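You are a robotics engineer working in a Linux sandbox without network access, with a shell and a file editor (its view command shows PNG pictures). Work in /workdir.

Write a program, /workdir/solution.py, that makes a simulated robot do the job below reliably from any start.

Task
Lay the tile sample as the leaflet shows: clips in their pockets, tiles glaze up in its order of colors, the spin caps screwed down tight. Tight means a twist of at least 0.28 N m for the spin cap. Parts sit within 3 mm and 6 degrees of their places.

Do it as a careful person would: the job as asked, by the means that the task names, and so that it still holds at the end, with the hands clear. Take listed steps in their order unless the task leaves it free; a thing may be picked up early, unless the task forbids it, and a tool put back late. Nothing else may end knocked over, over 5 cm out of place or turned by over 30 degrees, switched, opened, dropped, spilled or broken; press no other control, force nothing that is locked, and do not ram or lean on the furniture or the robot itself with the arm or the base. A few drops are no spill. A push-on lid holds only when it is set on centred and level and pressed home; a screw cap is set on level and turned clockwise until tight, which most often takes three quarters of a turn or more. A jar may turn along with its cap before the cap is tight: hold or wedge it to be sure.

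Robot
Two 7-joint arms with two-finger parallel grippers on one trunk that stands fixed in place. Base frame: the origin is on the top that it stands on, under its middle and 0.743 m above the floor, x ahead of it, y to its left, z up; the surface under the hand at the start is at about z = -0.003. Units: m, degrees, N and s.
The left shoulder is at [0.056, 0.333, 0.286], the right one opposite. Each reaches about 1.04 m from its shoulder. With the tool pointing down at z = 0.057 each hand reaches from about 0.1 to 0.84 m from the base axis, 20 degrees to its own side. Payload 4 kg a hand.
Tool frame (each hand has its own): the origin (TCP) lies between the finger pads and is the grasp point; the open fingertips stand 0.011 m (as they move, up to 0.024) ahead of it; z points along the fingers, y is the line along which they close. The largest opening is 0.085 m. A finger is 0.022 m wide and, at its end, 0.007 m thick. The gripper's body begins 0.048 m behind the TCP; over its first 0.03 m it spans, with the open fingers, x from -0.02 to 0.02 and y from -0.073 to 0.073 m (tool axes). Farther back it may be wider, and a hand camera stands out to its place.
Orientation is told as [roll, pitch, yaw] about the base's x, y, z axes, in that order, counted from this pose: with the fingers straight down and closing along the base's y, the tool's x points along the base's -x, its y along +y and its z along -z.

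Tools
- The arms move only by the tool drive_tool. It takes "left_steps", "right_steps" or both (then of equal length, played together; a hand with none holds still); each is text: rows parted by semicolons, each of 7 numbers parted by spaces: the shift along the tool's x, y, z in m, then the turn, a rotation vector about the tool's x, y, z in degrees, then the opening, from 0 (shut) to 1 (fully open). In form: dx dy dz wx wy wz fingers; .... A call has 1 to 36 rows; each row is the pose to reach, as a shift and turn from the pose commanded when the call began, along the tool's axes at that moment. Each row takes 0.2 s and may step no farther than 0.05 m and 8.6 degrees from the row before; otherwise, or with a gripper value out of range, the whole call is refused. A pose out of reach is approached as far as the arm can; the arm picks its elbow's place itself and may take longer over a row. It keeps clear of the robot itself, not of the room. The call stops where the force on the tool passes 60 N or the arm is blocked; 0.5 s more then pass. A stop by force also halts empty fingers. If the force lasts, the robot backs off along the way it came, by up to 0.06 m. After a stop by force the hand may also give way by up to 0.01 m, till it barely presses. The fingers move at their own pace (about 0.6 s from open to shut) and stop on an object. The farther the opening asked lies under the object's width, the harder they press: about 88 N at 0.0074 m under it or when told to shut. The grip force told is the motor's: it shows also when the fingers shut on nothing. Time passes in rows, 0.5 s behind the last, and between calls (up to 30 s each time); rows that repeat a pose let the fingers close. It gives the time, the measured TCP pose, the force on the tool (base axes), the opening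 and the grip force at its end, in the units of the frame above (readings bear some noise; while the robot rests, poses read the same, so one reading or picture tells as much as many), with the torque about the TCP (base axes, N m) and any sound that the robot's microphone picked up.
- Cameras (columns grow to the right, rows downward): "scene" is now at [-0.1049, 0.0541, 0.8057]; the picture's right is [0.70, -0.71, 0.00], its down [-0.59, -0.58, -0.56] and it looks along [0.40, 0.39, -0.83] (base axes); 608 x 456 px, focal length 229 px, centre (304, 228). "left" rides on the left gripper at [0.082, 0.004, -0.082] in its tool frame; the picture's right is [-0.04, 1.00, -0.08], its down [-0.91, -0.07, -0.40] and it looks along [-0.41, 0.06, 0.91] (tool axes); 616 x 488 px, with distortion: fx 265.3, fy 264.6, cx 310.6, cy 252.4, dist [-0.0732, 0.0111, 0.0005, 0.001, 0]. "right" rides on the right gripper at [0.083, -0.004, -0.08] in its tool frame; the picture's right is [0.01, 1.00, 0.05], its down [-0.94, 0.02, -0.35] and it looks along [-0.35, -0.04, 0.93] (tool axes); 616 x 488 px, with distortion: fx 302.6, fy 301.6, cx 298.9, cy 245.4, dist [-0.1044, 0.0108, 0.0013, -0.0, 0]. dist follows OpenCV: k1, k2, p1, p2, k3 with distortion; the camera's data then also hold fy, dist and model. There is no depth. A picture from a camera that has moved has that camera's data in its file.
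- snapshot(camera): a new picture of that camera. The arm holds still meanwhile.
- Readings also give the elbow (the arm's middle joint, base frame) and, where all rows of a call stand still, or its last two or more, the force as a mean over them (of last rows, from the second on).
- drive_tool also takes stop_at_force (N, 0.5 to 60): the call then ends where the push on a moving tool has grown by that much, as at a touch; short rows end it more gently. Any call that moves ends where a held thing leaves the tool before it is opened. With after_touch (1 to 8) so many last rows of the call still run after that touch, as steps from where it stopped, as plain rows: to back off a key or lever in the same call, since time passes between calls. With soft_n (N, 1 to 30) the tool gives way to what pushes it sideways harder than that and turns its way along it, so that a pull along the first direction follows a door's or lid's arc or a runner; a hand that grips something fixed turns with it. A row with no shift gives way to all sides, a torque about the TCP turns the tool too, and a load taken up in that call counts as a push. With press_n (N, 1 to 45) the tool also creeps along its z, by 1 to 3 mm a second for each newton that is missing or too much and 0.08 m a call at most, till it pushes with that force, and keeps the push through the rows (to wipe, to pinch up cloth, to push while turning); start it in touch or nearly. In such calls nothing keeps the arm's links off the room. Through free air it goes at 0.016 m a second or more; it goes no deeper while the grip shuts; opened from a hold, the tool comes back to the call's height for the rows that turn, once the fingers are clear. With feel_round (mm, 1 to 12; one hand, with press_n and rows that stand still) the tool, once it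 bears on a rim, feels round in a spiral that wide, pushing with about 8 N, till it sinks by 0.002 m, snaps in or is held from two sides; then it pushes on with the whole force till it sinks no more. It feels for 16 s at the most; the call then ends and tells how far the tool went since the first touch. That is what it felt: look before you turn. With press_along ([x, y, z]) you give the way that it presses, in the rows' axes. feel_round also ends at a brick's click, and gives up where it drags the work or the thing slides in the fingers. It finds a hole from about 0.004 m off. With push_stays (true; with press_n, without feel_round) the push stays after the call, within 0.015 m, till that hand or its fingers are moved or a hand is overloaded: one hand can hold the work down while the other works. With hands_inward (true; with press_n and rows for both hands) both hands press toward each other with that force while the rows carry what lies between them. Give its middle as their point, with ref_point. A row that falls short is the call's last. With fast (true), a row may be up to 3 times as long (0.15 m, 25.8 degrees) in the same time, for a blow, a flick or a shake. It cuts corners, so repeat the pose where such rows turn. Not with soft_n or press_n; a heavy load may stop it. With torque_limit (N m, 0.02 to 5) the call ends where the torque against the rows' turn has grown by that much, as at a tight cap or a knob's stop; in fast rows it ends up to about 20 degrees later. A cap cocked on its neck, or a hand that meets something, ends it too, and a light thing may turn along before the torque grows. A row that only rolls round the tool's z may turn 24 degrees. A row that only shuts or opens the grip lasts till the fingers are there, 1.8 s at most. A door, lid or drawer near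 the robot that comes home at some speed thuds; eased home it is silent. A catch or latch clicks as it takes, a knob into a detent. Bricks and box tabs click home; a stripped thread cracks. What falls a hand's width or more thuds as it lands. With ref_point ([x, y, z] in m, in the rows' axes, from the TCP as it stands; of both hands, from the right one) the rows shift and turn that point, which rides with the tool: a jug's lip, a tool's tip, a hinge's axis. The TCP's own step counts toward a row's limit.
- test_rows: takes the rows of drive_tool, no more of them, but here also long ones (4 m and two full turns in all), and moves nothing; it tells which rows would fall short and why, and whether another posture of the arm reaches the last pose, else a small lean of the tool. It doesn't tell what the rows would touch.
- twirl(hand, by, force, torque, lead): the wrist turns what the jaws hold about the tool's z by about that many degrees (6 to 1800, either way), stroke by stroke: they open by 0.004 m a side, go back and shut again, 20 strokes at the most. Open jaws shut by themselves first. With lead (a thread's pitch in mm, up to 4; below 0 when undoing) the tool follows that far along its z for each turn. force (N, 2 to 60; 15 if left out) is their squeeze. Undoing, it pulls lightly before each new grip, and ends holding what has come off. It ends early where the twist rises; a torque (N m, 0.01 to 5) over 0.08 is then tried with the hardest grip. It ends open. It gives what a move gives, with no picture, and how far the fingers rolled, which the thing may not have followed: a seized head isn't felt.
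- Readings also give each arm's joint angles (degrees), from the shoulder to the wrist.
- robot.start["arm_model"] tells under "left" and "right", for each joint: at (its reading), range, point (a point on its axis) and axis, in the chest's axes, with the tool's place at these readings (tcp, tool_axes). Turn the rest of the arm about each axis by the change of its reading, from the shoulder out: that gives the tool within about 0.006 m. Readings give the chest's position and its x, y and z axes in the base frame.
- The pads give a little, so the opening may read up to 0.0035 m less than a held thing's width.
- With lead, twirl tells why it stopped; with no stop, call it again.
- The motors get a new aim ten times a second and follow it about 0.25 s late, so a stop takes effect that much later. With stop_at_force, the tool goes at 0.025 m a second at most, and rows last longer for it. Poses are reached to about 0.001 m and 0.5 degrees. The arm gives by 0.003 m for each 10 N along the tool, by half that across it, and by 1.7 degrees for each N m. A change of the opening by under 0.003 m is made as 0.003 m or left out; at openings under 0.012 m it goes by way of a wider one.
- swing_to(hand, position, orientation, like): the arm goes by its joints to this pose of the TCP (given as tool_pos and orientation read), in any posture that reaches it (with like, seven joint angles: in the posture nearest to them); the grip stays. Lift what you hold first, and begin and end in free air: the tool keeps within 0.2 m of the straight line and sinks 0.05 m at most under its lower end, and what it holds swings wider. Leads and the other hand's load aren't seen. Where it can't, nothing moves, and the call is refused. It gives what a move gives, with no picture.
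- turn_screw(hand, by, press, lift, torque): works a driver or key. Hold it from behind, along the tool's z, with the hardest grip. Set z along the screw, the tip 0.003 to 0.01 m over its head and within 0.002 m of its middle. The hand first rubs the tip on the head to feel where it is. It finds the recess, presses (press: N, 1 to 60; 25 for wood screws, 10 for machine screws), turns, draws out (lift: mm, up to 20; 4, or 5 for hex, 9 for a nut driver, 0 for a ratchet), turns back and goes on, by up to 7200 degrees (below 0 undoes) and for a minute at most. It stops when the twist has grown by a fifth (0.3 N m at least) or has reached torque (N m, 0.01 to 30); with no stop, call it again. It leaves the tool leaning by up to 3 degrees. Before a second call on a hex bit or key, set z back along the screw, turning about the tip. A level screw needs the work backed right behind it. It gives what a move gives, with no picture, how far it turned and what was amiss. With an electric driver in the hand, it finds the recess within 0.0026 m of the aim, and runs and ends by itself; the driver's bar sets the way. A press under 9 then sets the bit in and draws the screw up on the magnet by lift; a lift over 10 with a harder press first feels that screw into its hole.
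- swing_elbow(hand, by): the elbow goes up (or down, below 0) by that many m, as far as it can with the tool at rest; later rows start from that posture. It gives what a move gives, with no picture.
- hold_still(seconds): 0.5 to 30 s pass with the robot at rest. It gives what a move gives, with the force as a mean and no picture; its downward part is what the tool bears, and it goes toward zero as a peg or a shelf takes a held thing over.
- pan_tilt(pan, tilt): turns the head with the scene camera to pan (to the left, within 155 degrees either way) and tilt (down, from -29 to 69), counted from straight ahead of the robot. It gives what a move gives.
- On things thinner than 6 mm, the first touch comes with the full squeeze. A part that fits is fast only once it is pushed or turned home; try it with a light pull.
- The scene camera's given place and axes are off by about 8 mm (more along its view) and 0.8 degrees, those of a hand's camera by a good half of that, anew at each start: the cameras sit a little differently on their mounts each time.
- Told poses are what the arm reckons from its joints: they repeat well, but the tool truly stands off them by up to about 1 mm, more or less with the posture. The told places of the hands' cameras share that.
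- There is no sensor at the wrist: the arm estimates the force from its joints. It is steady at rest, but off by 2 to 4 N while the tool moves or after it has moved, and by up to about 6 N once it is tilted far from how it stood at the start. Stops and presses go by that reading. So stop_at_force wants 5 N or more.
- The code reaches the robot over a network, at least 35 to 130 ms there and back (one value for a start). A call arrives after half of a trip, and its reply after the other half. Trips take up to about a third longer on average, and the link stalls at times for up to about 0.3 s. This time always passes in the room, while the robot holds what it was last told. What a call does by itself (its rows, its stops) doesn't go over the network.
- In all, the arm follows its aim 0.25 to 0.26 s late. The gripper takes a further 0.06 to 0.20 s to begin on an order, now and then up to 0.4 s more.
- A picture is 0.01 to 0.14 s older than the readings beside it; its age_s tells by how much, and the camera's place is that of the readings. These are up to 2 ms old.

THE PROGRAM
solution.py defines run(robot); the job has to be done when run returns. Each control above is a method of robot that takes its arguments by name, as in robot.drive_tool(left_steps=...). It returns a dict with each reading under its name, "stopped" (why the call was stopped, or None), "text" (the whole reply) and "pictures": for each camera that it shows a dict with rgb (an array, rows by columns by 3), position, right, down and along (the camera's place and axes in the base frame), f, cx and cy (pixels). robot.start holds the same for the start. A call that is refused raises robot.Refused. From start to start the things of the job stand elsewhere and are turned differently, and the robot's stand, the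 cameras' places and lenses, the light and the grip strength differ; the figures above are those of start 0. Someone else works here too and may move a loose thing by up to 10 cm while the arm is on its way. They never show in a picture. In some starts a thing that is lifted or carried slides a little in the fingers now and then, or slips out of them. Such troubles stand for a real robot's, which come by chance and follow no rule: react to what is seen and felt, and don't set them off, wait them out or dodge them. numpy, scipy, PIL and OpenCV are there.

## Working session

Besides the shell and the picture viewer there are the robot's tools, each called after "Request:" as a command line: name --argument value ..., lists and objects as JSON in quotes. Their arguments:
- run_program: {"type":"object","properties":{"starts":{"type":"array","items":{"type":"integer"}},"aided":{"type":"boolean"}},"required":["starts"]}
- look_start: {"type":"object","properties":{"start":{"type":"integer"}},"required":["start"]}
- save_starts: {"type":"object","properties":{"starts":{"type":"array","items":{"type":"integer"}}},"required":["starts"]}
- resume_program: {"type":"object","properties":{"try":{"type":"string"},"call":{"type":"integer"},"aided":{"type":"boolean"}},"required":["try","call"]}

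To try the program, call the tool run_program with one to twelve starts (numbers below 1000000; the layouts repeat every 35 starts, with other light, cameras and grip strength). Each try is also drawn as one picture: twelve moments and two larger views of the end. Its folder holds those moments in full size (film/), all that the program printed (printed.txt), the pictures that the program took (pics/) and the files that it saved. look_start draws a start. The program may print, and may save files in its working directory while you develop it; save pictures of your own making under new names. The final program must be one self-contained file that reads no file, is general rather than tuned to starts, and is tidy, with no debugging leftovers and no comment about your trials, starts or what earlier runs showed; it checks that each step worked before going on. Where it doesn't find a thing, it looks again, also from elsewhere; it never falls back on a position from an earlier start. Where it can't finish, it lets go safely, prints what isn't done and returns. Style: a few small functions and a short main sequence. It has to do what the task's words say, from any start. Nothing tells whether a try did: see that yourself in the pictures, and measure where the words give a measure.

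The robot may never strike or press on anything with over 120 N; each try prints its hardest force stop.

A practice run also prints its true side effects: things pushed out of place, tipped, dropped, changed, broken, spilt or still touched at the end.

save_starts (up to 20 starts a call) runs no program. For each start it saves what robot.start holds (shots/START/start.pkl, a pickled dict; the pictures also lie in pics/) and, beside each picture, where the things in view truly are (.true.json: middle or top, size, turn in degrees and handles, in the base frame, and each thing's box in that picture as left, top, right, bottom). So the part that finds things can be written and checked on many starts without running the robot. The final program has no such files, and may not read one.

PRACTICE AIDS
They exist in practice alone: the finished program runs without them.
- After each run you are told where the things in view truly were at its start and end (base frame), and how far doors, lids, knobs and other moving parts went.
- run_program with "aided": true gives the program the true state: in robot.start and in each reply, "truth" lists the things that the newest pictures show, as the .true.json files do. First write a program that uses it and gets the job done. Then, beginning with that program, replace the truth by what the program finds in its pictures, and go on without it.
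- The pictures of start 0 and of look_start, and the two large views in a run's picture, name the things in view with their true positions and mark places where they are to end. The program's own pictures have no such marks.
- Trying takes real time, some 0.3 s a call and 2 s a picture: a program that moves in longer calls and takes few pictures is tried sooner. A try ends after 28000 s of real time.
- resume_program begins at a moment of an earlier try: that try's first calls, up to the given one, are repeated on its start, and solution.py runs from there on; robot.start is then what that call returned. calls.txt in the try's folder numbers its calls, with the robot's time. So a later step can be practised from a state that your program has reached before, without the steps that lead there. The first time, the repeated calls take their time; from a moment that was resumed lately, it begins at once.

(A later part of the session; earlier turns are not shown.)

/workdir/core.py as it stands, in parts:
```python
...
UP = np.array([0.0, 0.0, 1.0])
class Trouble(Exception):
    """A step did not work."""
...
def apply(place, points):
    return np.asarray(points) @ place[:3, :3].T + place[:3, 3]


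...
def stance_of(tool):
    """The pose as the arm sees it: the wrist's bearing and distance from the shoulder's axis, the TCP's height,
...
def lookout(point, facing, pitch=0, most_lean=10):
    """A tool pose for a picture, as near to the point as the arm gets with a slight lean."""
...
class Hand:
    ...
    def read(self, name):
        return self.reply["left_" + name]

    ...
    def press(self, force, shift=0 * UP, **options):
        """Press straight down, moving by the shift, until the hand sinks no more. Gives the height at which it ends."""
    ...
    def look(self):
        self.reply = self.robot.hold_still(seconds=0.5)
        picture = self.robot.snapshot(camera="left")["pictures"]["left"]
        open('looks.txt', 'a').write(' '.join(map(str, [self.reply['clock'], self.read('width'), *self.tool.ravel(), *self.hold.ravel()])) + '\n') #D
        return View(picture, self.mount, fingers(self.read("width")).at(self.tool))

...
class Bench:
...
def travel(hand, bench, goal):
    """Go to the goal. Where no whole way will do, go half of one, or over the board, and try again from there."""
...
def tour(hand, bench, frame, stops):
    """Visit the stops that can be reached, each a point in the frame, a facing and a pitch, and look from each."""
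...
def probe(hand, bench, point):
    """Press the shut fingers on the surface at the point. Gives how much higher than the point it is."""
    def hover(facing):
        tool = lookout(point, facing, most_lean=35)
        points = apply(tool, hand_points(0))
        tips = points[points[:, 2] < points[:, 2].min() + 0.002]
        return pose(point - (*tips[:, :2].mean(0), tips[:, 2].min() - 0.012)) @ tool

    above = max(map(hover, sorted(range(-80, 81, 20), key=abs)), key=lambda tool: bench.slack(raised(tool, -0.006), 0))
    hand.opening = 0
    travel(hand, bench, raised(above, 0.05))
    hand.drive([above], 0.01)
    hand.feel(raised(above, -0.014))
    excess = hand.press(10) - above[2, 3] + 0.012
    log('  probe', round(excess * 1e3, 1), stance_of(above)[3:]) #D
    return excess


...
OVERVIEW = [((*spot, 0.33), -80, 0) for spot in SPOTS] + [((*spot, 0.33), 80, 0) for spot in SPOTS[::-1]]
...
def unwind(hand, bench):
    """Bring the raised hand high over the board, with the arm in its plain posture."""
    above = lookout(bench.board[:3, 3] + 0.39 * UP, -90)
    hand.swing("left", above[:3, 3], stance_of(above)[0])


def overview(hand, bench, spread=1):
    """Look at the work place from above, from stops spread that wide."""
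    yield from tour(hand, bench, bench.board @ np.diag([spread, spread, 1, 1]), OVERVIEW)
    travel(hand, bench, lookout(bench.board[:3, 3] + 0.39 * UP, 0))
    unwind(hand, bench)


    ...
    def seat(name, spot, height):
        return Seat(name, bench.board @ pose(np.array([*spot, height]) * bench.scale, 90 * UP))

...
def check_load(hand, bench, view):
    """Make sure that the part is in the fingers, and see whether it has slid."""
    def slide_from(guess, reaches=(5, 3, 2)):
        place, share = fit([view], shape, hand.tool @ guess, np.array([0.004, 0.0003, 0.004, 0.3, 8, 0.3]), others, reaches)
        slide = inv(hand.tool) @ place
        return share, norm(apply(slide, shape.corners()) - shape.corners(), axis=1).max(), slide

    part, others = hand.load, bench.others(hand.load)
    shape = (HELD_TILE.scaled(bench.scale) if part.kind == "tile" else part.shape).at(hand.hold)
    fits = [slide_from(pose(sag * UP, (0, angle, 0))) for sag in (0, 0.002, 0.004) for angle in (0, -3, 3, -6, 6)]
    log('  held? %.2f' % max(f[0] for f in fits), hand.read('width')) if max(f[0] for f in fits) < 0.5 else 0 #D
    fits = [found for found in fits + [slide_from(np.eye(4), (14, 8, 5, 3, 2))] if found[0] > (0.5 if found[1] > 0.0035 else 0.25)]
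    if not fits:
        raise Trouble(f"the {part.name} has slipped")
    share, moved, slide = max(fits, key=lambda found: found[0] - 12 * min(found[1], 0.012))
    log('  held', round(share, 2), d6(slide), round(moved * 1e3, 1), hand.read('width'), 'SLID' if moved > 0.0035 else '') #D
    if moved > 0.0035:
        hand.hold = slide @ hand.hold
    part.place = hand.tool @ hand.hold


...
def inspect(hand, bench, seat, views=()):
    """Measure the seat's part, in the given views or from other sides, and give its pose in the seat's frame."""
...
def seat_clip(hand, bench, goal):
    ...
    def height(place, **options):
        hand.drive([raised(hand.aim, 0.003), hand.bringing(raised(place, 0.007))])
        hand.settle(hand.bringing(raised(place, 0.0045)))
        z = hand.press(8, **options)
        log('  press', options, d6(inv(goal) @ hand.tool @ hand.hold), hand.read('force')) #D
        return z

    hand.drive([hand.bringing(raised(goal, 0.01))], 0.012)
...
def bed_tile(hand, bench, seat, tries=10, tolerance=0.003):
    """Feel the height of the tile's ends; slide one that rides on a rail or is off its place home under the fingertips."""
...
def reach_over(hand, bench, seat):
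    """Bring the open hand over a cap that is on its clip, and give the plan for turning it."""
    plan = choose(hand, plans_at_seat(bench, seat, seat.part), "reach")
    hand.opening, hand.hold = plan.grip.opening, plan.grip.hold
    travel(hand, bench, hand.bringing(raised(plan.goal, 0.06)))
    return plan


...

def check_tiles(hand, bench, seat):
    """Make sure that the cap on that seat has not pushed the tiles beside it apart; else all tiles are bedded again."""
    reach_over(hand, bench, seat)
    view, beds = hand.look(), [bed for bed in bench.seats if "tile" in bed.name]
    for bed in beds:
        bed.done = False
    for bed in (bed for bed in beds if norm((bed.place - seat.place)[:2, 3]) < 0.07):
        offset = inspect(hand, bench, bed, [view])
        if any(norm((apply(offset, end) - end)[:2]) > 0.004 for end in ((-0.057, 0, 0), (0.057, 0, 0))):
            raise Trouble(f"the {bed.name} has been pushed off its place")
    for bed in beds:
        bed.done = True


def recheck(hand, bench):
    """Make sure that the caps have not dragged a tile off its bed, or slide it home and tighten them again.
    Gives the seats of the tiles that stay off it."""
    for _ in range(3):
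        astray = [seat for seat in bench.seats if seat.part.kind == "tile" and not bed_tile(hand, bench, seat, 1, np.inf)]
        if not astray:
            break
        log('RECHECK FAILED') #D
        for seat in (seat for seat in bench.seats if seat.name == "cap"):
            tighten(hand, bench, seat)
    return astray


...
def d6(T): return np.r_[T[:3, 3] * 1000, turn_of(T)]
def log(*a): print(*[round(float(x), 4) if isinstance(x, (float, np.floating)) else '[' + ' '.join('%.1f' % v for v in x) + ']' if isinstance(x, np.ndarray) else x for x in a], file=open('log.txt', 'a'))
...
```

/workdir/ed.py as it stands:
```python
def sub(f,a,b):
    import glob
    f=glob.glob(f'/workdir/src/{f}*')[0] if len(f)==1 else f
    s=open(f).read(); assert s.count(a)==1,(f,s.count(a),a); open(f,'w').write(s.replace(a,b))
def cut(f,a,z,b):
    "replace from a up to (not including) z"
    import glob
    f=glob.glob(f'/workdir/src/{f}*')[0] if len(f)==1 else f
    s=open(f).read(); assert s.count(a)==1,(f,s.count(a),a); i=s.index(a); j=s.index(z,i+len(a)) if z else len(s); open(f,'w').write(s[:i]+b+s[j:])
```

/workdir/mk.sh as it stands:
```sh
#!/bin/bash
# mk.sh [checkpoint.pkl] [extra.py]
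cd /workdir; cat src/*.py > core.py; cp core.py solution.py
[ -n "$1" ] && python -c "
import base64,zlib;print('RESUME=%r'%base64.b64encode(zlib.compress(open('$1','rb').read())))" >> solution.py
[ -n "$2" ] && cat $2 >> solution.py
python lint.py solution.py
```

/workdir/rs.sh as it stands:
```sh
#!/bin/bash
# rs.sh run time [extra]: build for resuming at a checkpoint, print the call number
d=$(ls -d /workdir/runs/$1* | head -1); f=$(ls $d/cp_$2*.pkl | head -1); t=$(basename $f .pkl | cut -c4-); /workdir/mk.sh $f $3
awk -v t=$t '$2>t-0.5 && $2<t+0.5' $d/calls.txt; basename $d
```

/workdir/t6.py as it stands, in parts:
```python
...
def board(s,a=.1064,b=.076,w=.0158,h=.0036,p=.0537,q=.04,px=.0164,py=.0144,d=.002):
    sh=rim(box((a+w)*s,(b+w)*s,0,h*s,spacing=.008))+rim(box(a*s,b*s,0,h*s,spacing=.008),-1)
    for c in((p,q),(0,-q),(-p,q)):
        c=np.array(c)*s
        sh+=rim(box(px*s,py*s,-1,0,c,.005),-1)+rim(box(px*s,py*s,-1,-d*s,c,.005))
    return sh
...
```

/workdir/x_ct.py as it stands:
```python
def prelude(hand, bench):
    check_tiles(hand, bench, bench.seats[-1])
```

```bash
cd /workdir && head -40 runs/051_start103/log.txt | cut -c1-150; tail -22 runs/051_start103/log.txt | cut -c1-150; sed -n 60,110p runs/045_start103/log.txt | grep -v "turn 90" | cut -c1-150
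```

```text
PLAN reach cap final 0 0.6 w 0.0276 pitch 15 [6.8 289.9 58.6 -34.7 8.5 12.3] 1313.2 real 11
  AFTER orange tile 0.79 [-0.7 0.1 0.2 0.1 -0.1 -2.8]
  AFTER blue tile 0.8 [-1.4 8.4 0.6 0.3 0.6 2.3]
TROUBLE the blue tile has been pushed off its place 1318.3
let go 0.0405 0.1 [0.0, -0.7, 0.7] [275.8 406.8 118.6] 1318.3
  still green tile 0.82 [1.3 -0.3 -0.0 1.5 0.5 -0.8]
  still white tile 1.0 [1.1 0.4 1.5 1.0 -0.5 -0.6]
  still orange tile 0.97 [2.7 0.5 2.8 1.3 -0.5 -3.5]
  still blue tile 0.87 [0.3 7.5 1.0 3.5 0.4 2.0]
  still cap 0.87 [-0.1 0.3 12.7 0.6 -0.2 -0.0]
parts
  AFTER green tile 0.96 [0.2 -0.5 0.9 0.1 -0.8 -1.0]
  probe 1.0 [-0.0 -0.0 0.0]
  probe 0.6 [-0.0 -0.0 0.0]
  AFTER white tile 0.97 [0.3 -0.0 1.5 0.2 -1.6 -0.0]
  probe 3.1 [-0.0 -0.0 0.0]
  RUBBED [-0.0 -0.3 0.0] [0.6, 0.8, 8.9]
  AFTER white tile 0.96 [0.4 0.2 0.7 0.1 0.6 0.4]
  probe 2.8 [0.0 -0.0 -0.0]
  RUBBED [0.6 -0.4 0.0] [-3.8, 0.9, 11.2]
  AFTER white tile 0.97 [0.3 -0.0 0.7 0.1 0.5 0.5]
  probe 0.1 [-0.0 -0.0 0.0]
  probe 2.9 [-0.0 -0.0 0.0]
  RUBBED [0.5 -0.2 0.0] [-4.7, -1.1, 10.6]
  AFTER white tile 1.0 [0.1 -0.4 0.4 -0.0 0.1 0.5]
  probe 0.3 [-0.0 -0.0 0.0]
  probe 2.6 [-0.0 -0.0 0.0]
  RUBBED [0.1 0.0 -0.0] [-2.1, -1.9, 10.3]
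  AFTER white tile 1.0 [-0.2 -0.5 1.3 0.1 -1.3 0.7]
  probe 0.3 [0.0 -0.0 -0.0]
  probe 2.5 [-0.0 -0.0 0.0]
  RUBBED [0.2 0.3 -0.0] [-1.7, -5.3, 10.3]
  AFTER white tile 1.0 [-0.1 -0.5 1.4 0.1 -1.3 0.6]
  probe 0.3 [-0.0 -0.0 0.0]
  probe 2.4 [-0.0 -0.0 0.0]
  RUBBED [0.1 0.2 -0.0] [0.2, -3.6, 9.7]
  AFTER white tile 1.0 [-0.1 -0.6 1.4 0.2 -1.3 0.7]
  probe 0.3 [-0.0 -0.0 0.0]
  probe 2.4 [-0.0 -0.0 0.0]
  RUBBED [0.1 0.2 -0.0] [-0.9, -3.8, 10.5]
  probe 0.5 [0.0 -0.0 -0.0]
  probe 2.4 [-0.0 -0.0 0.0]
  RUBBED [0.6 -0.0 -0.0] [-4.7, -2.1, 10.7]
  AFTER white tile 1.0 [0.2 -0.3 1.4 0.2 -1.4 0.9]
  probe 0.2 [0.0 -0.0 -0.0]
  probe 2.2 [-0.0 -0.0 0.0]
  RUBBED [0.7 -0.0 -0.0] [-3.4, -3.4, 9.7]
  AFTER white tile 0.95 [0.6 -0.3 0.3 -0.0 0.1 0.8]
  probe 0.4 [0.0 -0.0 -0.0]
  probe 2.3 [0.0 -0.0 -0.0]
  RUBBED [0.5 -0.5 0.0] [-2.0, -0.2, 12.1]
  AFTER white tile 0.96 [0.6 -0.3 0.3 0.0 0.1 0.8]
  probe 0.3 [-0.0 -0.0 0.0]
  probe 2.1 [-0.0 -0.0 0.0]
  RUBBED [0.5 -0.5 0.0] [-3.1, 0.5, 12.5]
  AFTER white tile 0.95 [0.6 -0.3 0.3 0.0 0.1 0.7]
  probe 0.5 [-0.0 -0.0 0.0]
  probe 2.3 [-0.0 -0.0 0.0]
  RUBBED [0.5 -0.5 0.0] [-3.5, -1.0, 10.7]
  unreachable 0
TROUBLE there is no way to fetch the part 2593.0
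let go 0.0 27.2 [-1.2, -1.8, 0.7] [346.3 422.6 101.4] 2593.0
  gripped 0.0508 0.0507 [-0.0 0.2 -0.4 0.1 -0.2 -0.4] [0.4, -1.0, -0.3]
  held 0.99 [0.0 0.0 -0.7 -0.0 -0.2 0.4] 1.2 0.0508 
  held 0.97 [-0.2 -0.1 -0.8 0.1 -0.2 0.3] 1.3 0.0508 
  square [0.2 -0.2 13.0 0.2 0.1 -0.2]
  touch [-0.1 -0.4 4.0 -0.2 -0.1 -0.2] [-1.9, -1.6, 2.7]
  AFTER orange tile 0.99 [-0.0 -0.3 0.2 -0.0 -0.0 -0.2]
  probe 0.2 [-0.0 -0.0 0.0]
  probe 0.2 [-0.0 -0.0 5.1]
PLAN fetch blue tile final 2.9 6.6 w 0.0507 pitch 35 [47.5 579.2 26.5 41.9 -23.4 26.1] [48.3 274.0 49.6 43.8 -24.2 25.3] 649.9 real 833
  seen blue tile 0.92 [0.4 0.9 0.0 -0.0 0.0 0.1]
  seen blue tile 0.94 [-0.0 -0.3 0.0 -0.0 0.0 -0.1]
  gripped 0.0508 0.0507 [0.7 0.1 -0.5 0.1 -0.2 0.1] [-0.7, 0.2, 2.1]
  held 0.96 [0.4 0.0 -0.2 -0.2 -0.5 -0.3] 0.9 0.0508 
  held 0.99 [0.2 -0.2 -0.5 0.1 -0.5 -0.2] 1.0 0.0508 
  square [-0.1 0.3 12.6 -0.0 0.1 0.2]
  touch [0.5 -0.2 4.5 -0.5 0.1 0.3] [1.1, 0.5, 3.8]
  AFTER blue tile 1.0 [1.7 -0.2 0.5 -0.1 0.5 0.6]
  probe 0.0 [-0.0 -0.0 15.0]
  probe -0.1 [-0.0 -0.0 12.3]
PLAN fetch cap final 0.0 0.1 w 0.0276 pitch 0 [-52.6 367.1 31.6 -34.9 0.0 -0.0] [13.4 332.2 56.6 -41.3 -0.0 0.0] 733.8 real 925
  seen cap 0.95 [-0.6 -0.3 0.0 0.0 0.0 0.0]
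  seen cap 0.92 [-0.1 -0.3 0.0 -0.0 0.0 0.0]
  gripped 0.0276 0.0276 [0.2 0.1 0.2 0.4 -0.2 -0.1] [0.0, 0.1, -1.5]
  held 1.0 [0.0 -0.2 -0.0 0.1 0.8 0.0] 0.6 0.0276 
  held 0.93 [0.0 0.0 0.3 -0.0 0.7 0.0] 0.7 0.0276 
  touch {} [-0.4 -0.2 12.9 0.1 -0.1 -0.2] [0.0, -1.5, 2.3]
PLAN reach cap final 0 0.1 w 0.0276 pitch 0 [13.4 332.2 56.6 -41.3 -0.0 0.0] 807.0 real 984
  AFTER cap 0.94 [-0.3 -0.1 13.0 0.1 0.3 0.0]
  AFTER cap 0.95 [-0.3 -0.2 7.3 0.1 0.6 -30.0]
  turn 45 2.3 0.08 | 1 -2 -1 -9 -11 -2 -6 1 -11 -4 -9 0 3 [0.4, 0.1, 1.7] [-0.4 0.2 1.2 -0.5 -0.2 -44.7]
  AFTER cap 0.95 [-0.4 -0.5 1.8 0.0 0.5 -30.0]
  turn 45 1.8 0.01 | -1 -3 -3 -8 -9 -16 -11 -21 -14 -15 -3 -8 -21 [-1.8, -2.7, 0.5] [0.4 -0.3 0.2 -0.3 0.1 -44.5]
  turn 45 1.3 0.01 | 0 12 9 4 -3 5 7 1 -1 6 0 3 12 [1.7, -2.8, 4.8] [-0.1 0.3 0.0 -0.1 0.2 -44.4]
  turn 26 0.8 0.29 | 0 -2 -7 -2 6 13 27 43 [-1.2, -2.3, 3.9] [0.3 0.1 -0.6 -0.2 0.0 -25.2]
  turn 8 0.5 0.49 | 8 15 50 [1.2, -1.1, 4.3] [0.3 0.1 -0.8 -0.1 0.0 -32.5]
  turn 11 0.5 0.64 | 1 39 35 53 [-0.5, -0.8, 1.6] [0.1 -0.1 -1.0 -0.1 0.0 -43.7]
  AFTER cap 0.93 [-0.3 -0.0 0.6 -0.0 0.6 -30.0]
PLAN fetch cap final 0.1 0.3 w 0.0276 pitch 5 [-19.4 318.9 32.4 -69.2 4.7 1.8] [-4.9 293.3 57.4 -38.0 3.1 3.9] 990.2 real 1197
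  seen cap 0.97 [-0.3 0.4 0.0 -0.0 -0.0 0.0]
  seen cap 0.94 [0.3 0.2 0.0 0.0 -0.0 -0.0]
```

```bash
cd /workdir && cat > e14.py <<'EOF'
from ed import *
cut('i','def check_tiles','def recheck','''def check_tiles(hand, bench, seat):
    """Make sure that the cap on that seat has not pushed the tiles beside it apart, or slide them home."""
    reach_over(hand, bench, seat)
    view = hand.look()
    beds = [bed for bed in bench.seats if "tile" in bed.name and norm((bed.place - seat.place)[:2, 3]) < 0.07]
    offsets = [inspect(hand, bench, bed, [view]) for bed in beds]
    if any(norm((apply(offset, end) - end)[:2]) > 0.004 for offset in offsets for end in ((-0.057, 0, 0), (0.057, 0, 0))):
        for bed in beds * 2:
            bed_tile(hand, bench, bed, 4)


''')
EOF
python e14.py && ./rs.sh 045_start103 1311 x_ct.py
```

```text
923 1311.1 s drive_tool
045_start103
```

Request:
resume_program --try "045_start103" --call 923

```text
start 103: the program ran to its end; ended at 2246 s after 656 calls; force stops 0; side effects: none; picture: runs/052_start103/film.png
truly, at the start (base frame, m): green sample tile middle [0.362, 0.617, 0.004], turned -82.0 degrees; white sample tile middle [0.285, 0.549, 0.004], turned 98.0 degrees; orange sample tile middle [0.134, 0.569, 0.004], turned -80.0 degrees; blue sample tile middle [0.449, 0.584, 0.004], turned 89.0 degrees; leveling clip middle [0.209, 0.219, 0.022], turned -121.0 degrees; leveling clip middle [0.311, 0.143, 0.022], turned 120.0 degrees; leveling clip middle [0.284, 0.237, 0.022], turned 19.0 degrees; spin cap middle [0.36, 0.252, 0.012], turned -22.0 degrees; spin cap middle [0.105, 0.242, 0.012], turned 44.0 degrees; spin cap middle [0.283, 0.039, 0.012], turned -45.0 degrees; gooseneck spout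 middle [0.454, -0.032, 0.106], turned -178.0 degrees; soap pump middle [0.353, -0.069, 0.043], turned -158.0 degrees; blue valve cartridge middle [0.291, -0.092, 0.037], turned -88.0 degrees; red valve cartridge middle [0.231, -0.094, 0.037], turned -88.0 degrees; tile leaflet middle [0.595, 0.367, 0.131], turned -88.0 degrees; bonnet nut middle [0.186, -0.195, 0.006], turned -135.0 degrees
truly, at the end (base frame, m): green sample tile middle [0.411, 0.366, 0.021], turned -89.0 degrees; white sample tile middle [0.357, 0.365, 0.02], turned 92.0 degrees; orange sample tile middle [0.303, 0.364, 0.02], turned -90.0 degrees; blue sample tile middle [0.248, 0.362, 0.019], turned 92.0 degrees; leveling clip middle [0.273, 0.403, 0.035], turned -91.0 degrees; leveling clip middle [0.383, 0.406, 0.036], turned -93.0 degrees; leveling clip middle [0.331, 0.323, 0.036], turned -91.0 degrees; spin cap middle [0.331, 0.323, 0.039], turned -38.0 degrees; spin cap middle [0.273, 0.403, 0.037], turned 40.0 degrees; spin cap middle [0.383, 0.406, 0.039], turned -50.0 degrees; tile leaflet middle [0.595, 0.367, 0.131], turned -88.0 degrees; spout ring middle [0.266, -0.633, 0.008], turned -88.0 degrees; trim bell middle [0.356, -0.63, 0.015], turned -88.0 degrees
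Not in place: green tile, white tile, orange tile
```

```bash
cd /workdir && grep -v "turn\|PLAN" runs/052_start103/log.txt | cut -c1-80 | awk '{printf "%s;", $0} END{print ""}' | sed 's/  */ /g; s/\[-\?0.0 -\?0.0 -\?[0-9.]*\]//g' | fold -w 220
```

```text
 AFTER orange tile 0.65 [-0.1 -3.8 0.2 0.0 0.2 0.4]; AFTER blue tile 0.8 [-1.4 8.3 0.6 0.3 0.6 2.3]; AFTER orange tile 0.97 [3.2 0.2 1.3 0.2 1.4 -3.4]; probe 2.6 ; RUBBED [3.8 -3.7 0.0] [-2.6, 1.7, 8.5]; AFTER orange til
e 0.97 [0.5 -0.2 0.3 0.0 0.0 -1.8]; probe 1.1 ; probe 0.4 ; AFTER blue tile 0.91 [0.6 7.8 1.0 0.9 1.2 2.8]; probe 2.4 [-20.5 0.1 14.1]; RUBBED [10.6 0.3 -0.0] [-0.2, -3.4, 9.8]; AFTER blue tile 0.73 [-1.4 1.8 0.6 0.3 -0.
6 1.1]; probe 1.9 [-20.4 0.1 12.9]; RUBBED [2.8 1.7 -0.0] [-1.1, -0.8, 10.6]; AFTER blue tile 0.86 [-1.3 -1.3 0.4 -0.0 -0.7 -0.1]; probe -0.4 [-40.8 0.2 12.2]; probe -0.2 ; AFTER orange tile 0.98 [0.3 0.1 0.3 0.1 0.0 -1.
5]; probe 0.4 ; probe 1.2 ; AFTER blue tile 0.89 [-1.3 -1.2 0.4 -0.0 -0.7 -0.2]; probe -0.5 [-40.8 0.2 12.2]; probe 0.0 ; AFTER cap 0.74 [-0.1 -0.4 12.8 0.3 -0.0 -0.0]; AFTER cap 0.69 [-0.1 0.2 6.7 0.2 0.4 -30.0]; AFTER 
cap 0.72 [0.2 0.5 2.6 -0.6 -0.1 -30.0]; AFTER cap 0.72 [0.2 0.5 1.6 -0.4 0.1 -30.0]; AFTER green tile 0.88 [1.5 -0.5 1.4 0.0 1.5 -0.3]; probe 1.4 ; RUBBED [-0.7 -1.5 0.0] [1.6, 3.6, 8.1]; AFTER white tile 0.94 [-0.0 0.3 
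1.2 -0.1 1.0 1.2]; probe 2.4 ; RUBBED [1.5 0.3 -0.0] [-3.5, 0.5, 8.6]; AFTER orange tile 0.94 [-0.2 -0.2 0.9 0.1 -0.7 -1.6]; probe 2.2 ; RUBBED [-1.9 0.4 -0.0] [3.4, -5.0, 9.7]; AFTER blue tile 0.92 [-1.3 0.4 0.6 -0.1 -0
.8 -0.3]; probe 0.2 ; probe 0.2 ;RECHECK FAILED; AFTER cap 0.96 [-0.5 0.3 2.6 -0.5 0.7 -30.0]; AFTER cap 0.96 [-0.7 -0.0 3.6 -0.5 0.5 -30.0]; AFTER cap 0.86 [-0.3 0.2 4.0 -0.5 0.7 -45.0]; AFTER cap 0.88 [-0.3 0.1 3.7 -0.
5 0.5 -45.0]; AFTER cap 0.77 [0.3 0.3 1.4 -0.5 0.2 -30.0]; AFTER cap 0.76 [0.2 0.1 1.4 -0.4 0.3 -30.0]; AFTER green tile 0.86 [-1.4 -0.1 1.2 0.0 1.2 -0.9]; probe 2.5 ; RUBBED [-1.1 1.5 -0.0] [-1.0, -4.3, 10.1]; AFTER whi
te tile 0.97 [0.0 -0.3 1.2 -0.1 1.2 0.6]; probe 2.4 ; RUBBED [-1.0 -0.1 0.0] [1.7, -0.8, 8.7]; AFTER orange tile 0.97 [0.1 -0.2 0.7 -0.0 -0.4 -1.5]; probe 1.2 ; probe 1.5 ; RUBBED [1.3 -0.3 0.0] [-1.7, -2.6, 10.8]; AFTER
 blue tile 0.92 [-1.4 -0.1 0.5 -0.1 -0.9 0.1]; probe 0.1 ; probe 0.4 ;RECHECK FAILED; AFTER cap 0.95 [-0.7 -0.1 2.8 -0.7 0.9 -30.0]; AFTER cap 0.96 [-0.9 -0.1 3.6 -0.6 0.5 -30.0]; AFTER cap 0.84 [-0.3 0.1 3.8 -0.7 0.8 -4
5.0]; stopped stopped in row 4 (le; AFTER cap 0.86 [-0.4 0.2 3.6 -0.5 0.5 -45.0]; AFTER cap 0.75 [0.3 0.2 1.7 -0.4 0.4 -30.0]; AFTER cap 0.76 [0.3 0.1 1.6 -0.3 0.3 -30.0]; AFTER green tile 0.93 [-1.2 -0.0 1.3 0.0 1.3 -1.
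0]; probe 2.5 ; RUBBED [-1.1 1.3 -0.0] [0.1, -3.3, 10.5]; AFTER white tile 0.96 [-0.3 -0.7 1.0 0.1 -0.9 0.6]; probe 2.2 ; RUBBED [-1.3 0.1 0.0] [1.1, -2.8, 9.1]; AFTER orange tile 0.98 [-0.0 -0.3 0.6 -0.0 -0.2 -1.5]; pro
be 1.4 ; RUBBED [-1.8 0.2 0.0] [2.5, -3.2, 11.1]; AFTER blue tile 0.92 [-1.3 0.3 0.6 -0.0 -0.8 -0.1]; probe 0.2 ; probe 0.3 ;RECHECK FAILED; AFTER cap 0.95 [-0.7 -0.2 2.7 -0.7 1.0 -30.0]; AFTER cap 0.96 [-0.9 -0.1 3.5 -0
.6 0.4 -30.0]; AFTER cap 0.82 [-0.3 0.1 3.8 -0.7 0.8 -45.0]; stopped stopped in row 4 (le; AFTER cap 0.86 [-0.3 0.1 3.7 -0.5 0.5 -45.0]; AFTER cap 0.74 [0.4 0.2 1.9 -0.5 0.5 -30.0]; AFTER cap 0.73 [0.3 0.1 1.7 -0.4 0.3 -
30.0];let go 0.0407 0.0 [2.5, -1.8, 0.3] [274.9 404.6 118.9] 2239.4;
```

```bash
cd /workdir && cat > e15.py <<'EOF'
from ed import *
sub('i','''    share, moved, slide = max(fits''','''    _, moved, slide = max(fits''')
sub('i',"log('  held', round(share, 2)","log('  held', round(_, 2)")
sub('i','''        z = hand.press(8, **options)
        log('  press', options, d6(inv(goal) @ hand.tool @ hand.hold), hand.read('force')) #D
        return z
''','''        z = hand.press(8, **options) #D
        log('  press', options, d6(inv(goal) @ hand.tool @ hand.hold), hand.read('force')) #D
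        return z #D
        return hand.press(8, **options)
''')
sub('g','''    excess = hand.press(10) - above[2, 3] + 0.012
    log('  probe', round(excess * 1e3, 1), stance_of(above)[3:]) #D
    return excess
''','''    excess = hand.press(10) - above[2, 3] + 0.012 #D
    log('  probe', round(excess * 1e3, 1), stance_of(above)[3:]) #D
    return excess #D
    return hand.press(10) - above[2, 3] + 0.012
''')
sub('g','''    yield from tour(hand, bench, bench.board @ np.diag([spread, spread, 1, 1]), OVERVIEW)
    travel(hand, bench, lookout(bench.board[:3, 3] + 0.39 * UP, 0))
    unwind(hand, bench)
''','''    count = 0
    for count, view in enumerate(tour(hand, bench, bench.board @ np.diag([spread, spread, 1, 1]), OVERVIEW), 1):
        yield view
    travel(hand, bench, lookout(bench.board[:3, 3] + 0.39 * UP, 0))
    unwind(hand, bench)
    if count < 3:
        raise Trouble("the hand did not get to enough places to look from")
''')
EOF
python e15.py && cat > fin.sh <<'EOF'
#!/bin/bash
cd /workdir; cat src/[a-i]_*.py | grep -v '#D$' | python -c "
import sys; print(sys.stdin.read().rstrip())" > final.py; python lint.py final.py; wc -l final.py; awk 'length>135' final.py | wc -l
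EOF
chmod +x fin.sh; ./fin.sh; cat lint.py; grep -n "#" final.py; free -g; nproc; ./mk.sh; cat an.sh
```

```text
1606 final.py
1
import sys,dis,builtins,ast,types,runpy
f=sys.argv[1]; src=open(f).read(); g=runpy.run_path(f); used=set()
def walk(c):
    for i in dis.get_instructions(c):
        if i.opname in('LOAD_GLOBAL','LOAD_NAME'):
            used.add(i.argval)
            if i.opname=='LOAD_GLOBAL' and i.argval not in g and not hasattr(builtins,i.argval): print('UNDEFINED',i.argval,'in',c.co_name)
    for k in c.co_consts:
        if isinstance(k,types.CodeType): walk(k)
walk(compile(src,f,'exec'))
un=[n for n in g if not n.startswith('__') and n not in used and n!='run']
if un: print('unused',un)
import inspect
T=ast.parse(src)
for n in ast.walk(T):
    if isinstance(n,ast.Call) and not any(isinstance(a,ast.Starred) for a in n.args):
        fn=None;extra=0
        if isinstance(n.func,ast.Name) and isinstance(g.get(n.func.id),(types.FunctionType,type)): fn=g[n.func.id]
        elif isinstance(n.func,ast.Attribute) and isinstance(n.func.value,ast.Name) and n.func.value.id in('hand','bench','view','grip'):
            fn=getattr(g[n.func.value.id.title()],n.func.attr,None); extra=1
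            if fn is None: print('NO METHOD',n.func.attr,n.lineno)
        if fn:
            try: inspect.signature(fn).bind(*[0]*(len(n.args)+extra),**{k.arg:0 for k in n.keywords if k.arg})
            except TypeError as e: print('CALL',ast.unparse(n)[:60],n.lineno,e)
            except ValueError: pass
27:# ---------------------------------------------------------------- poses and shapes
157:# ---------------------------------------------------------------- the kit at its nominal size, and the robot
161:TIGHT = 0.28 + 0.12  # N m, with a margin for the reading
162:STROKE, LYING = 90, 108  # the turn of a cap with one grip, and the tilt of a fallen clip or cap
172:HELD_TILE = sum([running(rim(TILE), 1), SEAM] * 2, Shape(TILE.solids) + SIDES + SOLE)  # the camera sees its end face
180:CLAY, FACE_DOWN = (39, 0.33, 1.73), "upturned tile"  # the colour of a tile's back, and the name of one that shows it
217:# ---------------------------------------------------------------- pictures and outline fitting
354:# ---------------------------------------------------------------- the board and the leaflet
456:# ---------------------------------------------------------------- finding the parts
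609:# ---------------------------------------------------------------- the hand
761:# ---------------------------------------------------------------- the work place and ways through it
892:# ---------------------------------------------------------------- looking over the work place
1011:# ---------------------------------------------------------------- choosing grips
1267:# ---------------------------------------------------------------- handling the parts
               total        used        free      shared  buff/cache   available
Mem:               3           0           3           0           0           3
Swap:              0           0           0
2
#!/bin/bash
for d in /workdir/runs/$1*; do echo "$(basename $d): rub $(grep -c RUBBED $d/log.txt) recheck $(grep -c RECHECK $d/log.txt) noroute $(grep -c 'NO ROUTE' $d/log.txt) swing $(grep -c 'SWING' $d/log.txt) noise $(grep -c '   ~' $d/log.txt) round $(grep -c "feel_round" $d/log.txt) slid $(grep -c SLID $d/log.txt) | $(grep -B1 'AFTER cap' $d/log.txt | awk '/turn/{t=$4} /AFTER/{if(t>=0.4)printf "%s@%s ",t,$6; t=0}') maxtw $(grep '  turn' $d/log.txt | awk '{if($4>m)m=$4}END{print m}') probes $(grep probe $d/log.txt | tail -8 | awk '{printf "%s ",$2}')"; done
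```

Request:
run_program --starts '[1000,1001,1002,1003,1004,1005,1006,1007]'

```text
start 1000: the program ran to its end; ended at 1534 s after 1119 calls; force stops 0; side effects: none; picture: runs/053_start1000/film.png
truly, at the start (base frame, m): green sample tile middle [0.537, 0.518, 0.001], turned -93.0 degrees; white sample tile middle [0.348, 0.565, 0.001], turned 100.0 degrees; orange sample tile middle [0.138, 0.625, 0.001], turned 129.0 degrees; blue sample tile middle [0.45, 0.568, 0.001], turned -94.0 degrees; leveling clip middle [0.378, 0.109, 0.02], turned -12.0 degrees; leveling clip middle [0.2, 0.338, 0.02], turned -133.0 degrees; leveling clip middle [0.304, 0.223, 0.02], turned 60.0 degrees; spin cap middle [0.236, 0.111, 0.009], turned 53.0 degrees; spin cap middle [0.249, 0.233, 0.009], turned -118.0 degrees; spin cap middle [0.399, 0.212, 0.009], turned -39.0 degrees; gooseneck spout middle [0.457, -0.062, 0.103], turned 174.0 degrees; soap pump middle [0.351, -0.084, 0.041], turned -166.0 degrees; blue valve cartridge middle [0.287, -0.098, 0.035], turned -96.0 degrees; red valve cartridge middle [0.228, -0.091, 0.035], turned -96.0 degrees; tile leaflet middle [0.671, 0.351, 0.122], turned -97.0 degrees
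truly, at the end (base frame, m): green sample tile middle [0.476, 0.339, 0.016], turned -96.0 degrees; white sample tile middle [0.42, 0.345, 0.016], turned 85.0 degrees; orange sample tile middle [0.365, 0.351, 0.016], turned 83.0 degrees; blue sample tile middle [0.309, 0.357, 0.016], turned -96.0 degrees; leveling clip middle [0.452, 0.383, 0.032], turned 81.0 degrees; leveling clip middle [0.342, 0.396, 0.032], turned -99.0 degrees; leveling clip middle [0.388, 0.307, 0.032], turned 81.0 degrees; spin cap middle [0.388, 0.307, 0.035], turned -175.0 degrees; spin cap middle [0.342, 0.396, 0.035], turned 6.0 degrees; spin cap middle [0.452, 0.383, 0.035], turned 66.0 degrees; tile leaflet middle [0.671, 0.351, 0.122], turned -97.0 degrees; trim bell middle [0.272, -0.639, 0.014], turned -96.0 degrees; spout ring middle [0.183, -0.629, 0.006], turned -96.0 degrees; trim bell middle [0.362, -0.649, 0.014], turned -96.0 degrees
The tile sample is laid and the caps are tight.

start 1001: the program ran to its end; ended at 1687 s after 1184 calls; force stops 0; side effects: none; picture: runs/053_start1001/film.png
truly, at the start (base frame, m): green sample tile middle [0.305, 0.595, 0.002], turned -88.0 degrees; white sample tile middle [0.385, 0.583, 0.002], turned 85.0 degrees; blue sample tile middle [0.459, 0.616, 0.002], turned 82.0 degrees; leveling clip middle [0.323, 0.039, 0.021], turned 13.0 degrees; leveling clip middle [0.482, 0.336, 0.021], turned 0.0 degrees; leveling clip middle [0.347, 0.192, 0.021], turned -9.0 degrees; spin cap middle [0.156, 0.27, 0.01], turned -91.0 degrees; spin cap middle [0.245, 0.041, 0.01], turned 87.0 degrees; spin cap middle [0.212, 0.169, 0.01], turned -115.0 degrees; gooseneck spout middle [0.457, -0.031, 0.104],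 turned -179.0 degrees; soap pump middle [0.355, -0.066, 0.042], turned -159.0 degrees; blue valve cartridge middle [0.293, -0.089, 0.036], turned -89.0 degrees; tile leaflet middle [0.607, 0.373, 0.137], turned -89.0 degrees; red valve cartridge middle [0.233, -0.09, 0.036], turned -89.0 degrees; bonnet nut middle [0.217, -0.222, 0.005], turned -32.0 degrees
truly, at the end (base frame, m): green sample tile middle [0.422, 0.369, 0.017], turned -88.0 degrees; white sample tile middle [0.366, 0.368, 0.017], turned 92.0 degrees; orange sample tile middle [0.31, 0.366, 0.017], turned -90.0 degrees; blue sample tile middle [0.254, 0.366, 0.017], turned 91.0 degrees; leveling clip middle [0.339, 0.325, 0.033], turned 88.0 degrees; leveling clip middle [0.281, 0.408, 0.033], turned 90.0 degrees; leveling clip middle [0.393, 0.41, 0.033], turned 89.0 degrees; spin cap middle [0.281, 0.408, 0.036], turned -98.0 degrees; spin cap middle [0.393, 0.41, 0.036], turned 72.0 degrees; spin cap middle [0.339, 0.325, 0.036], turned 172.0 degrees; tile leaflet middle [0.607, 0.373, 0.137], turned -89.0 degrees; spout ring middle [0.26, -0.63, 0.006], turned -89.0 degrees; trim bell middle [0.35, -0.628, 0.013], turned -89.0 degrees
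The tile sample is laid and the caps are tight.

start 1002: the program ran to its end; ended at 1688 s after 1242 calls; force stops 0; side effects: none; picture: runs/053_start1002/film.png
truly, at the start (base frame, m): green sample tile middle [0.416, 0.284, 0.0], turned -97.0 degrees; white sample tile middle [0.581, 0.294, 0.0], turned 158.0 degrees; orange sample tile middle [0.318, 0.313, 0.0], turned 90.0 degrees; blue sample tile middle [0.181, 0.31, 0.0], turned -83.0 degrees; leveling clip middle [0.12, 0.081, 0.018], turned 113.0 degrees; leveling clip middle [0.134, -0.182, 0.018], turned -88.0 degrees; leveling clip middle [0.348, -0.293, 0.018], turned 133.0 degrees; spin cap middle [0.157, 0.015, 0.008], turned 101.0 degrees; spin cap middle [0.32, -0.101, 0.008], turned -149.0 degrees; spin cap middle [0.156, -0.109, 0.008], turned -146.0 degrees; tile leaflet middle [0.603, -0.009, 0.118], turned -92.0 degrees; gooseneck spout middle [0.458, -0.362, 0.102], turned 179.0 degrees
truly, at the end (base frame, m): green sample tile middle [0.433, 0.04, 0.014], turned -90.0 degrees; white sample tile middle [0.379, 0.04, 0.014], turned 90.0 degrees; orange sample tile middle [0.326, 0.041, 0.014], turned 89.0 degrees; blue sample tile middle [0.272, 0.042, 0.014], turned -90.0 degrees; leveling clip middle [0.299, 0.081, 0.03], turned 86.0 degrees; leveling clip middle [0.352, 0.0, 0.03], turned 86.0 degrees; spin cap middle [0.352, 0.0, 0.032], turned 1.0 degrees; spin cap middle [0.407, 0.08, 0.032], turned 150.0 degrees; spin cap middle [0.299, 0.081, 0.032], turned 159.0 degrees; tile leaflet middle [0.603, -0.009, 0.118], turned -92.0 degrees; bonnet nut middle [0.224, -0.547, 0.003], turned -97.0 degrees; red valve cartridge middle [0.232,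 -0.413, 0.034], turned -91.0 degrees; blue valve cartridge middle [0.292, -0.414, 0.034], turned -91.0 degrees; soap pump middle [0.355, -0.393, 0.04], turned -161.0 degrees; gooseneck spout middle [0.458, -0.362, 0.102], turned 179.0 degrees
Looking again, as the cap is not where it was.
The tile sample is laid and the caps are tight.

start 1003: the program ran to its end; ended at 1531 s after 1056 calls; force stops 0; side effects: none; picture: runs/053_start1003/film.png
truly, at the start (base frame, m): green sample tile middle [0.463, 0.268, 0.005], turned -87.0 degrees; white sample tile middle [0.09, 0.201, 0.005], turned 150.0 degrees; orange sample tile middle [0.313, 0.237, 0.005], turned 95.0 degrees; blue sample tile middle [0.386, 0.261, 0.005], turned -82.0 degrees; leveling clip middle [0.256, -0.074, 0.023], turned -118.0 degrees; leveling clip middle [0.158, -0.116, 0.023], turned -75.0 degrees; leveling clip middle [0.299, -0.155, 0.023], turned -43.0 degrees; spin cap middle [0.213, 0.012, 0.013], turned -134.0 degrees; spin cap middle [0.456, -0.198, 0.013], turned 74.0 degrees; spin cap middle [0.412, -0.095, 0.013], turned -29.0 degrees; gooseneck spout middle [0.52, -0.331, 0.107], turned -174.0 degrees; soap pump middle [0.421, -0.375, 0.045], turned -154.0 degrees; blue valve cartridge middle [0.362, -0.403, 0.039], turned -84.0 degrees; tile leaflet middle [0.635, 0.084, 0.139], turned -84.0 degrees; red valve cartridge middle [0.302, -0.409, 0.039], turned -84.0 degrees; bonnet nut middle [0.312, -0.494, 0.008], turned -86.0 degrees
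truly, at the end (base frame, m): green sample tile middle [0.451, 0.064, 0.02], turned -84.0 degrees; white sample tile middle [0.396, 0.059, 0.02], turned 97.0 degrees; orange sample tile middle [0.341, 0.052, 0.02], turned 96.0 degrees; blue sample tile middle [0.287, 0.046, 0.02], turned -84.0 degrees; leveling clip middle [0.31, 0.09, 0.035], turned -84.0 degrees; leveling clip middle [0.418, 0.102, 0.036], turned -87.0 degrees; leveling clip middle [0.373, 0.015, 0.035], turned -84.0 degrees; spin cap middle [0.418, 0.102, 0.038], turned -92.0 degrees; spin cap middle [0.456, -0.198, 0.013], turned 74.0 degrees; spin cap middle [0.462, -0.15, 0.013], turned -30.0 degrees; tile leaflet middle [0.635, 0.084, 0.139], turned -84.0 degrees; bonnet nut middle [0.312, -0.494, 0.008], turned -86.0 degrees; red valve cartridge middle [0.302, -0.409, 0.039], turned -84.0 degrees
Looking again, as the clip has slipped.
Looking again, as the cap is not where it was.
Looking again, as the cap is not where it was.
Looking again, as there is no way to fetch the part.
Looking again, as there is no way to fetch the part.
Looking again, as there is no way to fetch the part.
Not in place: cap, cap

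start 1004: the program ran to its end; ended at 1817 s after 1356 calls; force stops 0; side effects: none; picture: runs/053_start1004/film.png
truly, at the start (base frame, m): green sample tile middle [0.061, 0.207, -0.001], turned -30.0 degrees; white sample tile middle [0.243, 0.214, -0.001], turned 88.0 degrees; orange sample tile middle [0.34, 0.229, -0.001], turned -91.0 degrees; blue sample tile middle [0.438, 0.212, -0.001], turned 69.0 degrees; leveling clip middle [0.411, -0.135, 0.016], turned -96.0 degrees; leveling clip middle [0.078, 0.041, 0.016], turned -42.0 degrees; leveling clip middle [0.298, -0.196, 0.016], turned -37.0 degrees; spin cap middle [0.159, -0.203, 0.007], turned 98.0 degrees; spin cap middle [0.142, -0.062, 0.007], turned -66.0 degrees; spin cap middle [0.379, -0.295, 0.007], turned 177.0 degrees; gooseneck spout middle [0.421, -0.387, 0.102], turned 180.0 degrees; tile leaflet middle [0.584, 0.001, 0.122], turned -87.0 degrees; soap pump middle [0.318, -0.419, 0.04], turned -160.0 degrees; blue valve cartridge middle [0.256, -0.44, 0.034], turned -90.0 degrees
truly, at the end (base frame, m): green sample tile middle [0.389, 0.015, 0.013], turned -90.0 degrees; white sample tile middle [0.338, 0.015, 0.013], turned 91.0 degrees; orange sample tile middle [0.287, 0.015, 0.013], turned -91.0 degrees; blue sample tile middle [0.236, 0.015, 0.013], turned 91.0 degrees; leveling clip middle [0.312, -0.023, 0.028], turned -93.0 degrees; leveling clip middle [0.262, 0.053, 0.028], turned 87.0 degrees; leveling clip middle [0.364, 0.053, 0.028], turned -93.0 degrees; spin cap middle [0.364, 0.053, 0.03], turned -154.0 degrees; spin cap middle [0.312, -0.023, 0.03], turned -11.0 degrees; spin cap middle [0.262, 0.053, 0.03], turned 44.0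 degrees; tile leaflet middle [0.584, 0.001, 0.122], turned -87.0 degrees; bonnet nut middle [0.27, -0.557, 0.003], turned -101.0 degrees; gooseneck spout middle [0.421, -0.387, 0.102], turned 180.0 degrees; soap pump middle [0.318, -0.419, 0.04], turned -160.0 degrees; red valve cartridge middle [0.196, -0.44, 0.034], turned -90.0 degrees; blue valve cartridge middle [0.256, -0.44, 0.034], turned -90.0 degrees
Looking again, as the clip does not sink into its pocket.
The tile sample is laid and the caps are tight.

start 1005: the program ran to its end; ended at 2084 s after 1468 calls; force stops 0; side effects: none; picture: runs/053_start1005/film.png
truly, at the start (base frame, m): green sample tile middle [0.445, 0.572, -0.005], turned 74.0 degrees; white sample tile middle [0.058, 0.597, -0.005], turned -120.0 degrees; orange sample tile middle [0.372, 0.606, -0.005], turned -97.0 degrees; blue sample tile middle [0.268, 0.586, -0.005], turned -91.0 degrees; leveling clip middle [0.37, 0.259, 0.012], turned 165.0 degrees; leveling clip middle [0.159, 0.33, 0.012], turned -99.0 degrees; leveling clip middle [0.201, 0.11, 0.012], turned -66.0 degrees; spin cap middle [0.141, 0.435, 0.003], turned 113.0 degrees; spin cap middle [0.346, 0.145, 0.003], turned 157.0 degrees; spin cap middle [0.332, 0.053, 0.003], turned -140.0 degrees; gooseneck spout middle [0.447, -0.026, 0.098], turned -179.0 degrees; soap pump middle [0.345, -0.061, 0.035], turned -159.0 degrees; blue valve cartridge middle [0.283, -0.084, 0.029], turned -89.0 degrees; red valve cartridge middle [0.223, -0.085, 0.029], turned -89.0 degrees; tile leaflet middle [0.596, 0.379, 0.125], turned -89.0 degrees; bonnet nut middle [0.255, -0.188, -0.002], turned -98.0 degrees
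truly, at the end (base frame, m): green sample tile middle [0.406, 0.374, 0.009], turned 92.0 degrees; white sample tile middle [0.354, 0.373, 0.009], turned -88.0 degrees; orange sample tile middle [0.302, 0.372, 0.009], turned -89.0 degrees; blue sample tile middle [0.25, 0.371, 0.009], turned -88.0 degrees; leveling clip middle [0.379, 0.412, 0.024], turned -92.0 degrees; leveling clip middle [0.274, 0.41, 0.024], turned -90.0 degrees; spin cap middle [0.274, 0.41, 0.026], turned -131.0 degrees; spin cap middle [0.379, 0.412, 0.026], turned -36.0 degrees; spin cap middle [0.329, 0.334, 0.026], turned 123.0 degrees; tile leaflet middle [0.596, 0.379, 0.125], turned -89.0 degrees; spout ring middle [0.251, -0.625, 0.0], turned -89.0 degrees; trim bell middle [0.341, -0.623, 0.008], turned -89.0 degrees
Looking again, as stopped in row 19 (left hand): the held thing left the tool; the commanded pose is now the measured one.
Looking again, as stopped in row 9 (left hand): the held thing left the tool; the commanded pose is now the measured one.
Looking again, as stopped in row 7 (left hand): the held thing left the tool; the commanded pose is now the measured one.
The tile sample is laid and the caps are tight.

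start 1006: the program ran to its end; ended at 1955 s after 1395 calls; force stops 0; side effects: none; picture: runs/053_start1006/film.png
truly, at the start (base frame, m): green sample tile middle [0.112, 0.226, 0.005], turned 12.0 degrees; white sample tile middle [0.208, 0.355, 0.005], turned 175.0 degrees; orange sample tile middle [0.366, 0.296, 0.005], turned -117.0 degrees; blue sample tile middle [0.529, 0.397, 0.005], turned 8.0 degrees; leveling clip middle [0.172, -0.092, 0.021], turned 121.0 degrees; leveling clip middle [0.197, -0.151, 0.021], turned 156.0 degrees; leveling clip middle [0.197, -0.037, 0.021], turned 155.0 degrees; spin cap middle [0.327, -0.117, 0.012], turned -90.0 degrees; spin cap middle [0.133, 0.03, 0.012], turned -161.0 degrees; spin cap middle [0.397, -0.035, 0.012], turned 104.0 degrees; gooseneck spout middle [0.419, -0.269, 0.107], turned -177.0 degrees; tile leaflet middle [0.568, 0.118, 0.129], turned -86.0 degrees; soap pump middle [0.318, -0.306, 0.045], turned -157.0 degrees; blue valve cartridge middle [0.257, -0.33, 0.039], turned -87.0 degrees; red valve cartridge middle [0.197, -0.333, 0.039], turned -87.0 degrees
truly, at the end (base frame, m): green sample tile middle [0.366, 0.13, 0.018], turned -87.0 degrees; white sample tile middle [0.315, 0.128, 0.018], turned 94.0 degrees; orange sample tile middle [0.265, 0.126, 0.018], turned 92.0 degrees; blue sample tile middle [0.215, 0.123, 0.018], turned -88.0 degrees; leveling clip middle [0.339, 0.167, 0.033], turned 90.0 degrees; leveling clip middle [0.239, 0.163, 0.033], turned 92.0 degrees; leveling clip middle [0.292, 0.089, 0.033], turned 90.0 degrees; spin cap middle [0.292, 0.089, 0.035], turned -37.0 degrees; spin cap middle [0.239, 0.163, 0.035], turned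 -129.0 degrees; spin cap middle [0.339, 0.167, 0.035], turned 124.0 degrees; tile leaflet middle [0.568, 0.118, 0.129], turned -86.0 degrees
Looking again, as stopped in row 7 (left hand): the held thing left the tool; the commanded pose is now the measured one.
Looking again, as the cap is not where it was.
The tile sample is laid and the caps are tight.

start 1007: the program ran to its end; ended at 2165 s after 1563 calls; force stops 0; side effects: none; picture: runs/053_start1007/film.png
truly, at the start (base frame, m): green sample tile middle [0.374, 0.244, -0.003], turned -60.0 degrees; white sample tile middle [0.482, 0.266, -0.003], turned -95.0 degrees; orange sample tile middle [0.162, 0.281, -0.003], turned -91.0 degrees; blue sample tile middle [0.241, 0.238, -0.003], turned -95.0 degrees; leveling clip middle [0.239, -0.069, 0.014], turned -2.0 degrees; leveling clip middle [0.243, -0.192, 0.014], turned 125.0 degrees; leveling clip middle [0.423, -0.242, 0.014], turned 52.0 degrees; spin cap middle [0.368, -0.27, 0.004], turned 134.0 degrees; spin cap middle [0.357, -0.169, 0.004], turned -140.0 degrees; spin cap middle [0.267, -0.263, 0.004], turned 106.0 degrees; gooseneck spout middle [0.445, -0.369, 0.1], turned 177.0 degrees; tile leaflet middle [0.626, 0.049, 0.128], turned -91.0 degrees; soap pump middle [0.341, -0.396, 0.037], turned -163.0 degrees; blue valve cartridge middle [0.278, -0.415, 0.031], turned -93.0 degrees; red valve cartridge middle [0.218, -0.412, 0.031], turned -93.0 degrees
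truly, at the end (base frame, m): green sample tile middle [0.43, 0.034, 0.011], turned -92.0 degrees; white sample tile middle [0.379, 0.036, 0.011], turned -92.0 degrees; orange sample tile middle [0.33, 0.038, 0.011], turned -94.0 degrees; blue sample tile middle [0.278, 0.041, 0.011], turned -92.0 degrees; leveling clip middle [0.407, 0.072, 0.025], turned -95.0 degrees; leveling clip middle [0.353, 0.0, 0.025], turned 84.0 degrees; leveling clip middle [0.305, 0.077, 0.025], turned 86.0 degrees; spin cap middle [0.305, 0.077, 0.028], turned -63.0 degrees; spin cap middle [0.407, 0.072, 0.028], turned 46.0 degrees; spin cap middle [0.353, 0.0, 0.028], turned -94.0 degrees; tile leaflet middle [0.626, 0.049, 0.128], turned -91.0 degrees; bonnet nut middle [0.206, -0.558, 0.0], turned -110.0 degrees; red valve cartridge middle [0.218, -0.412, 0.031], turned -93.0 degrees; soap pump middle [0.341, -0.396, 0.037], turned -163.0 degrees; gooseneck spout middle [0.445, -0.369, 0.1], turned 177.0 degrees; blue valve cartridge middle [0.278, -0.415, 0.031], turned -93.0 degrees
Looking again, as stopped in row 6 (left hand): the held thing left the tool; the commanded pose is now the measured one.
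Looking again, as stopped in row 10 (left hand): the held thing left the tool; the commanded pose is now the measured one.
Looking again, as stopped in row 5 (left hand): the held thing left the tool; the commanded pose is now the measured one.
The tile sample is laid and the caps are tight.
```

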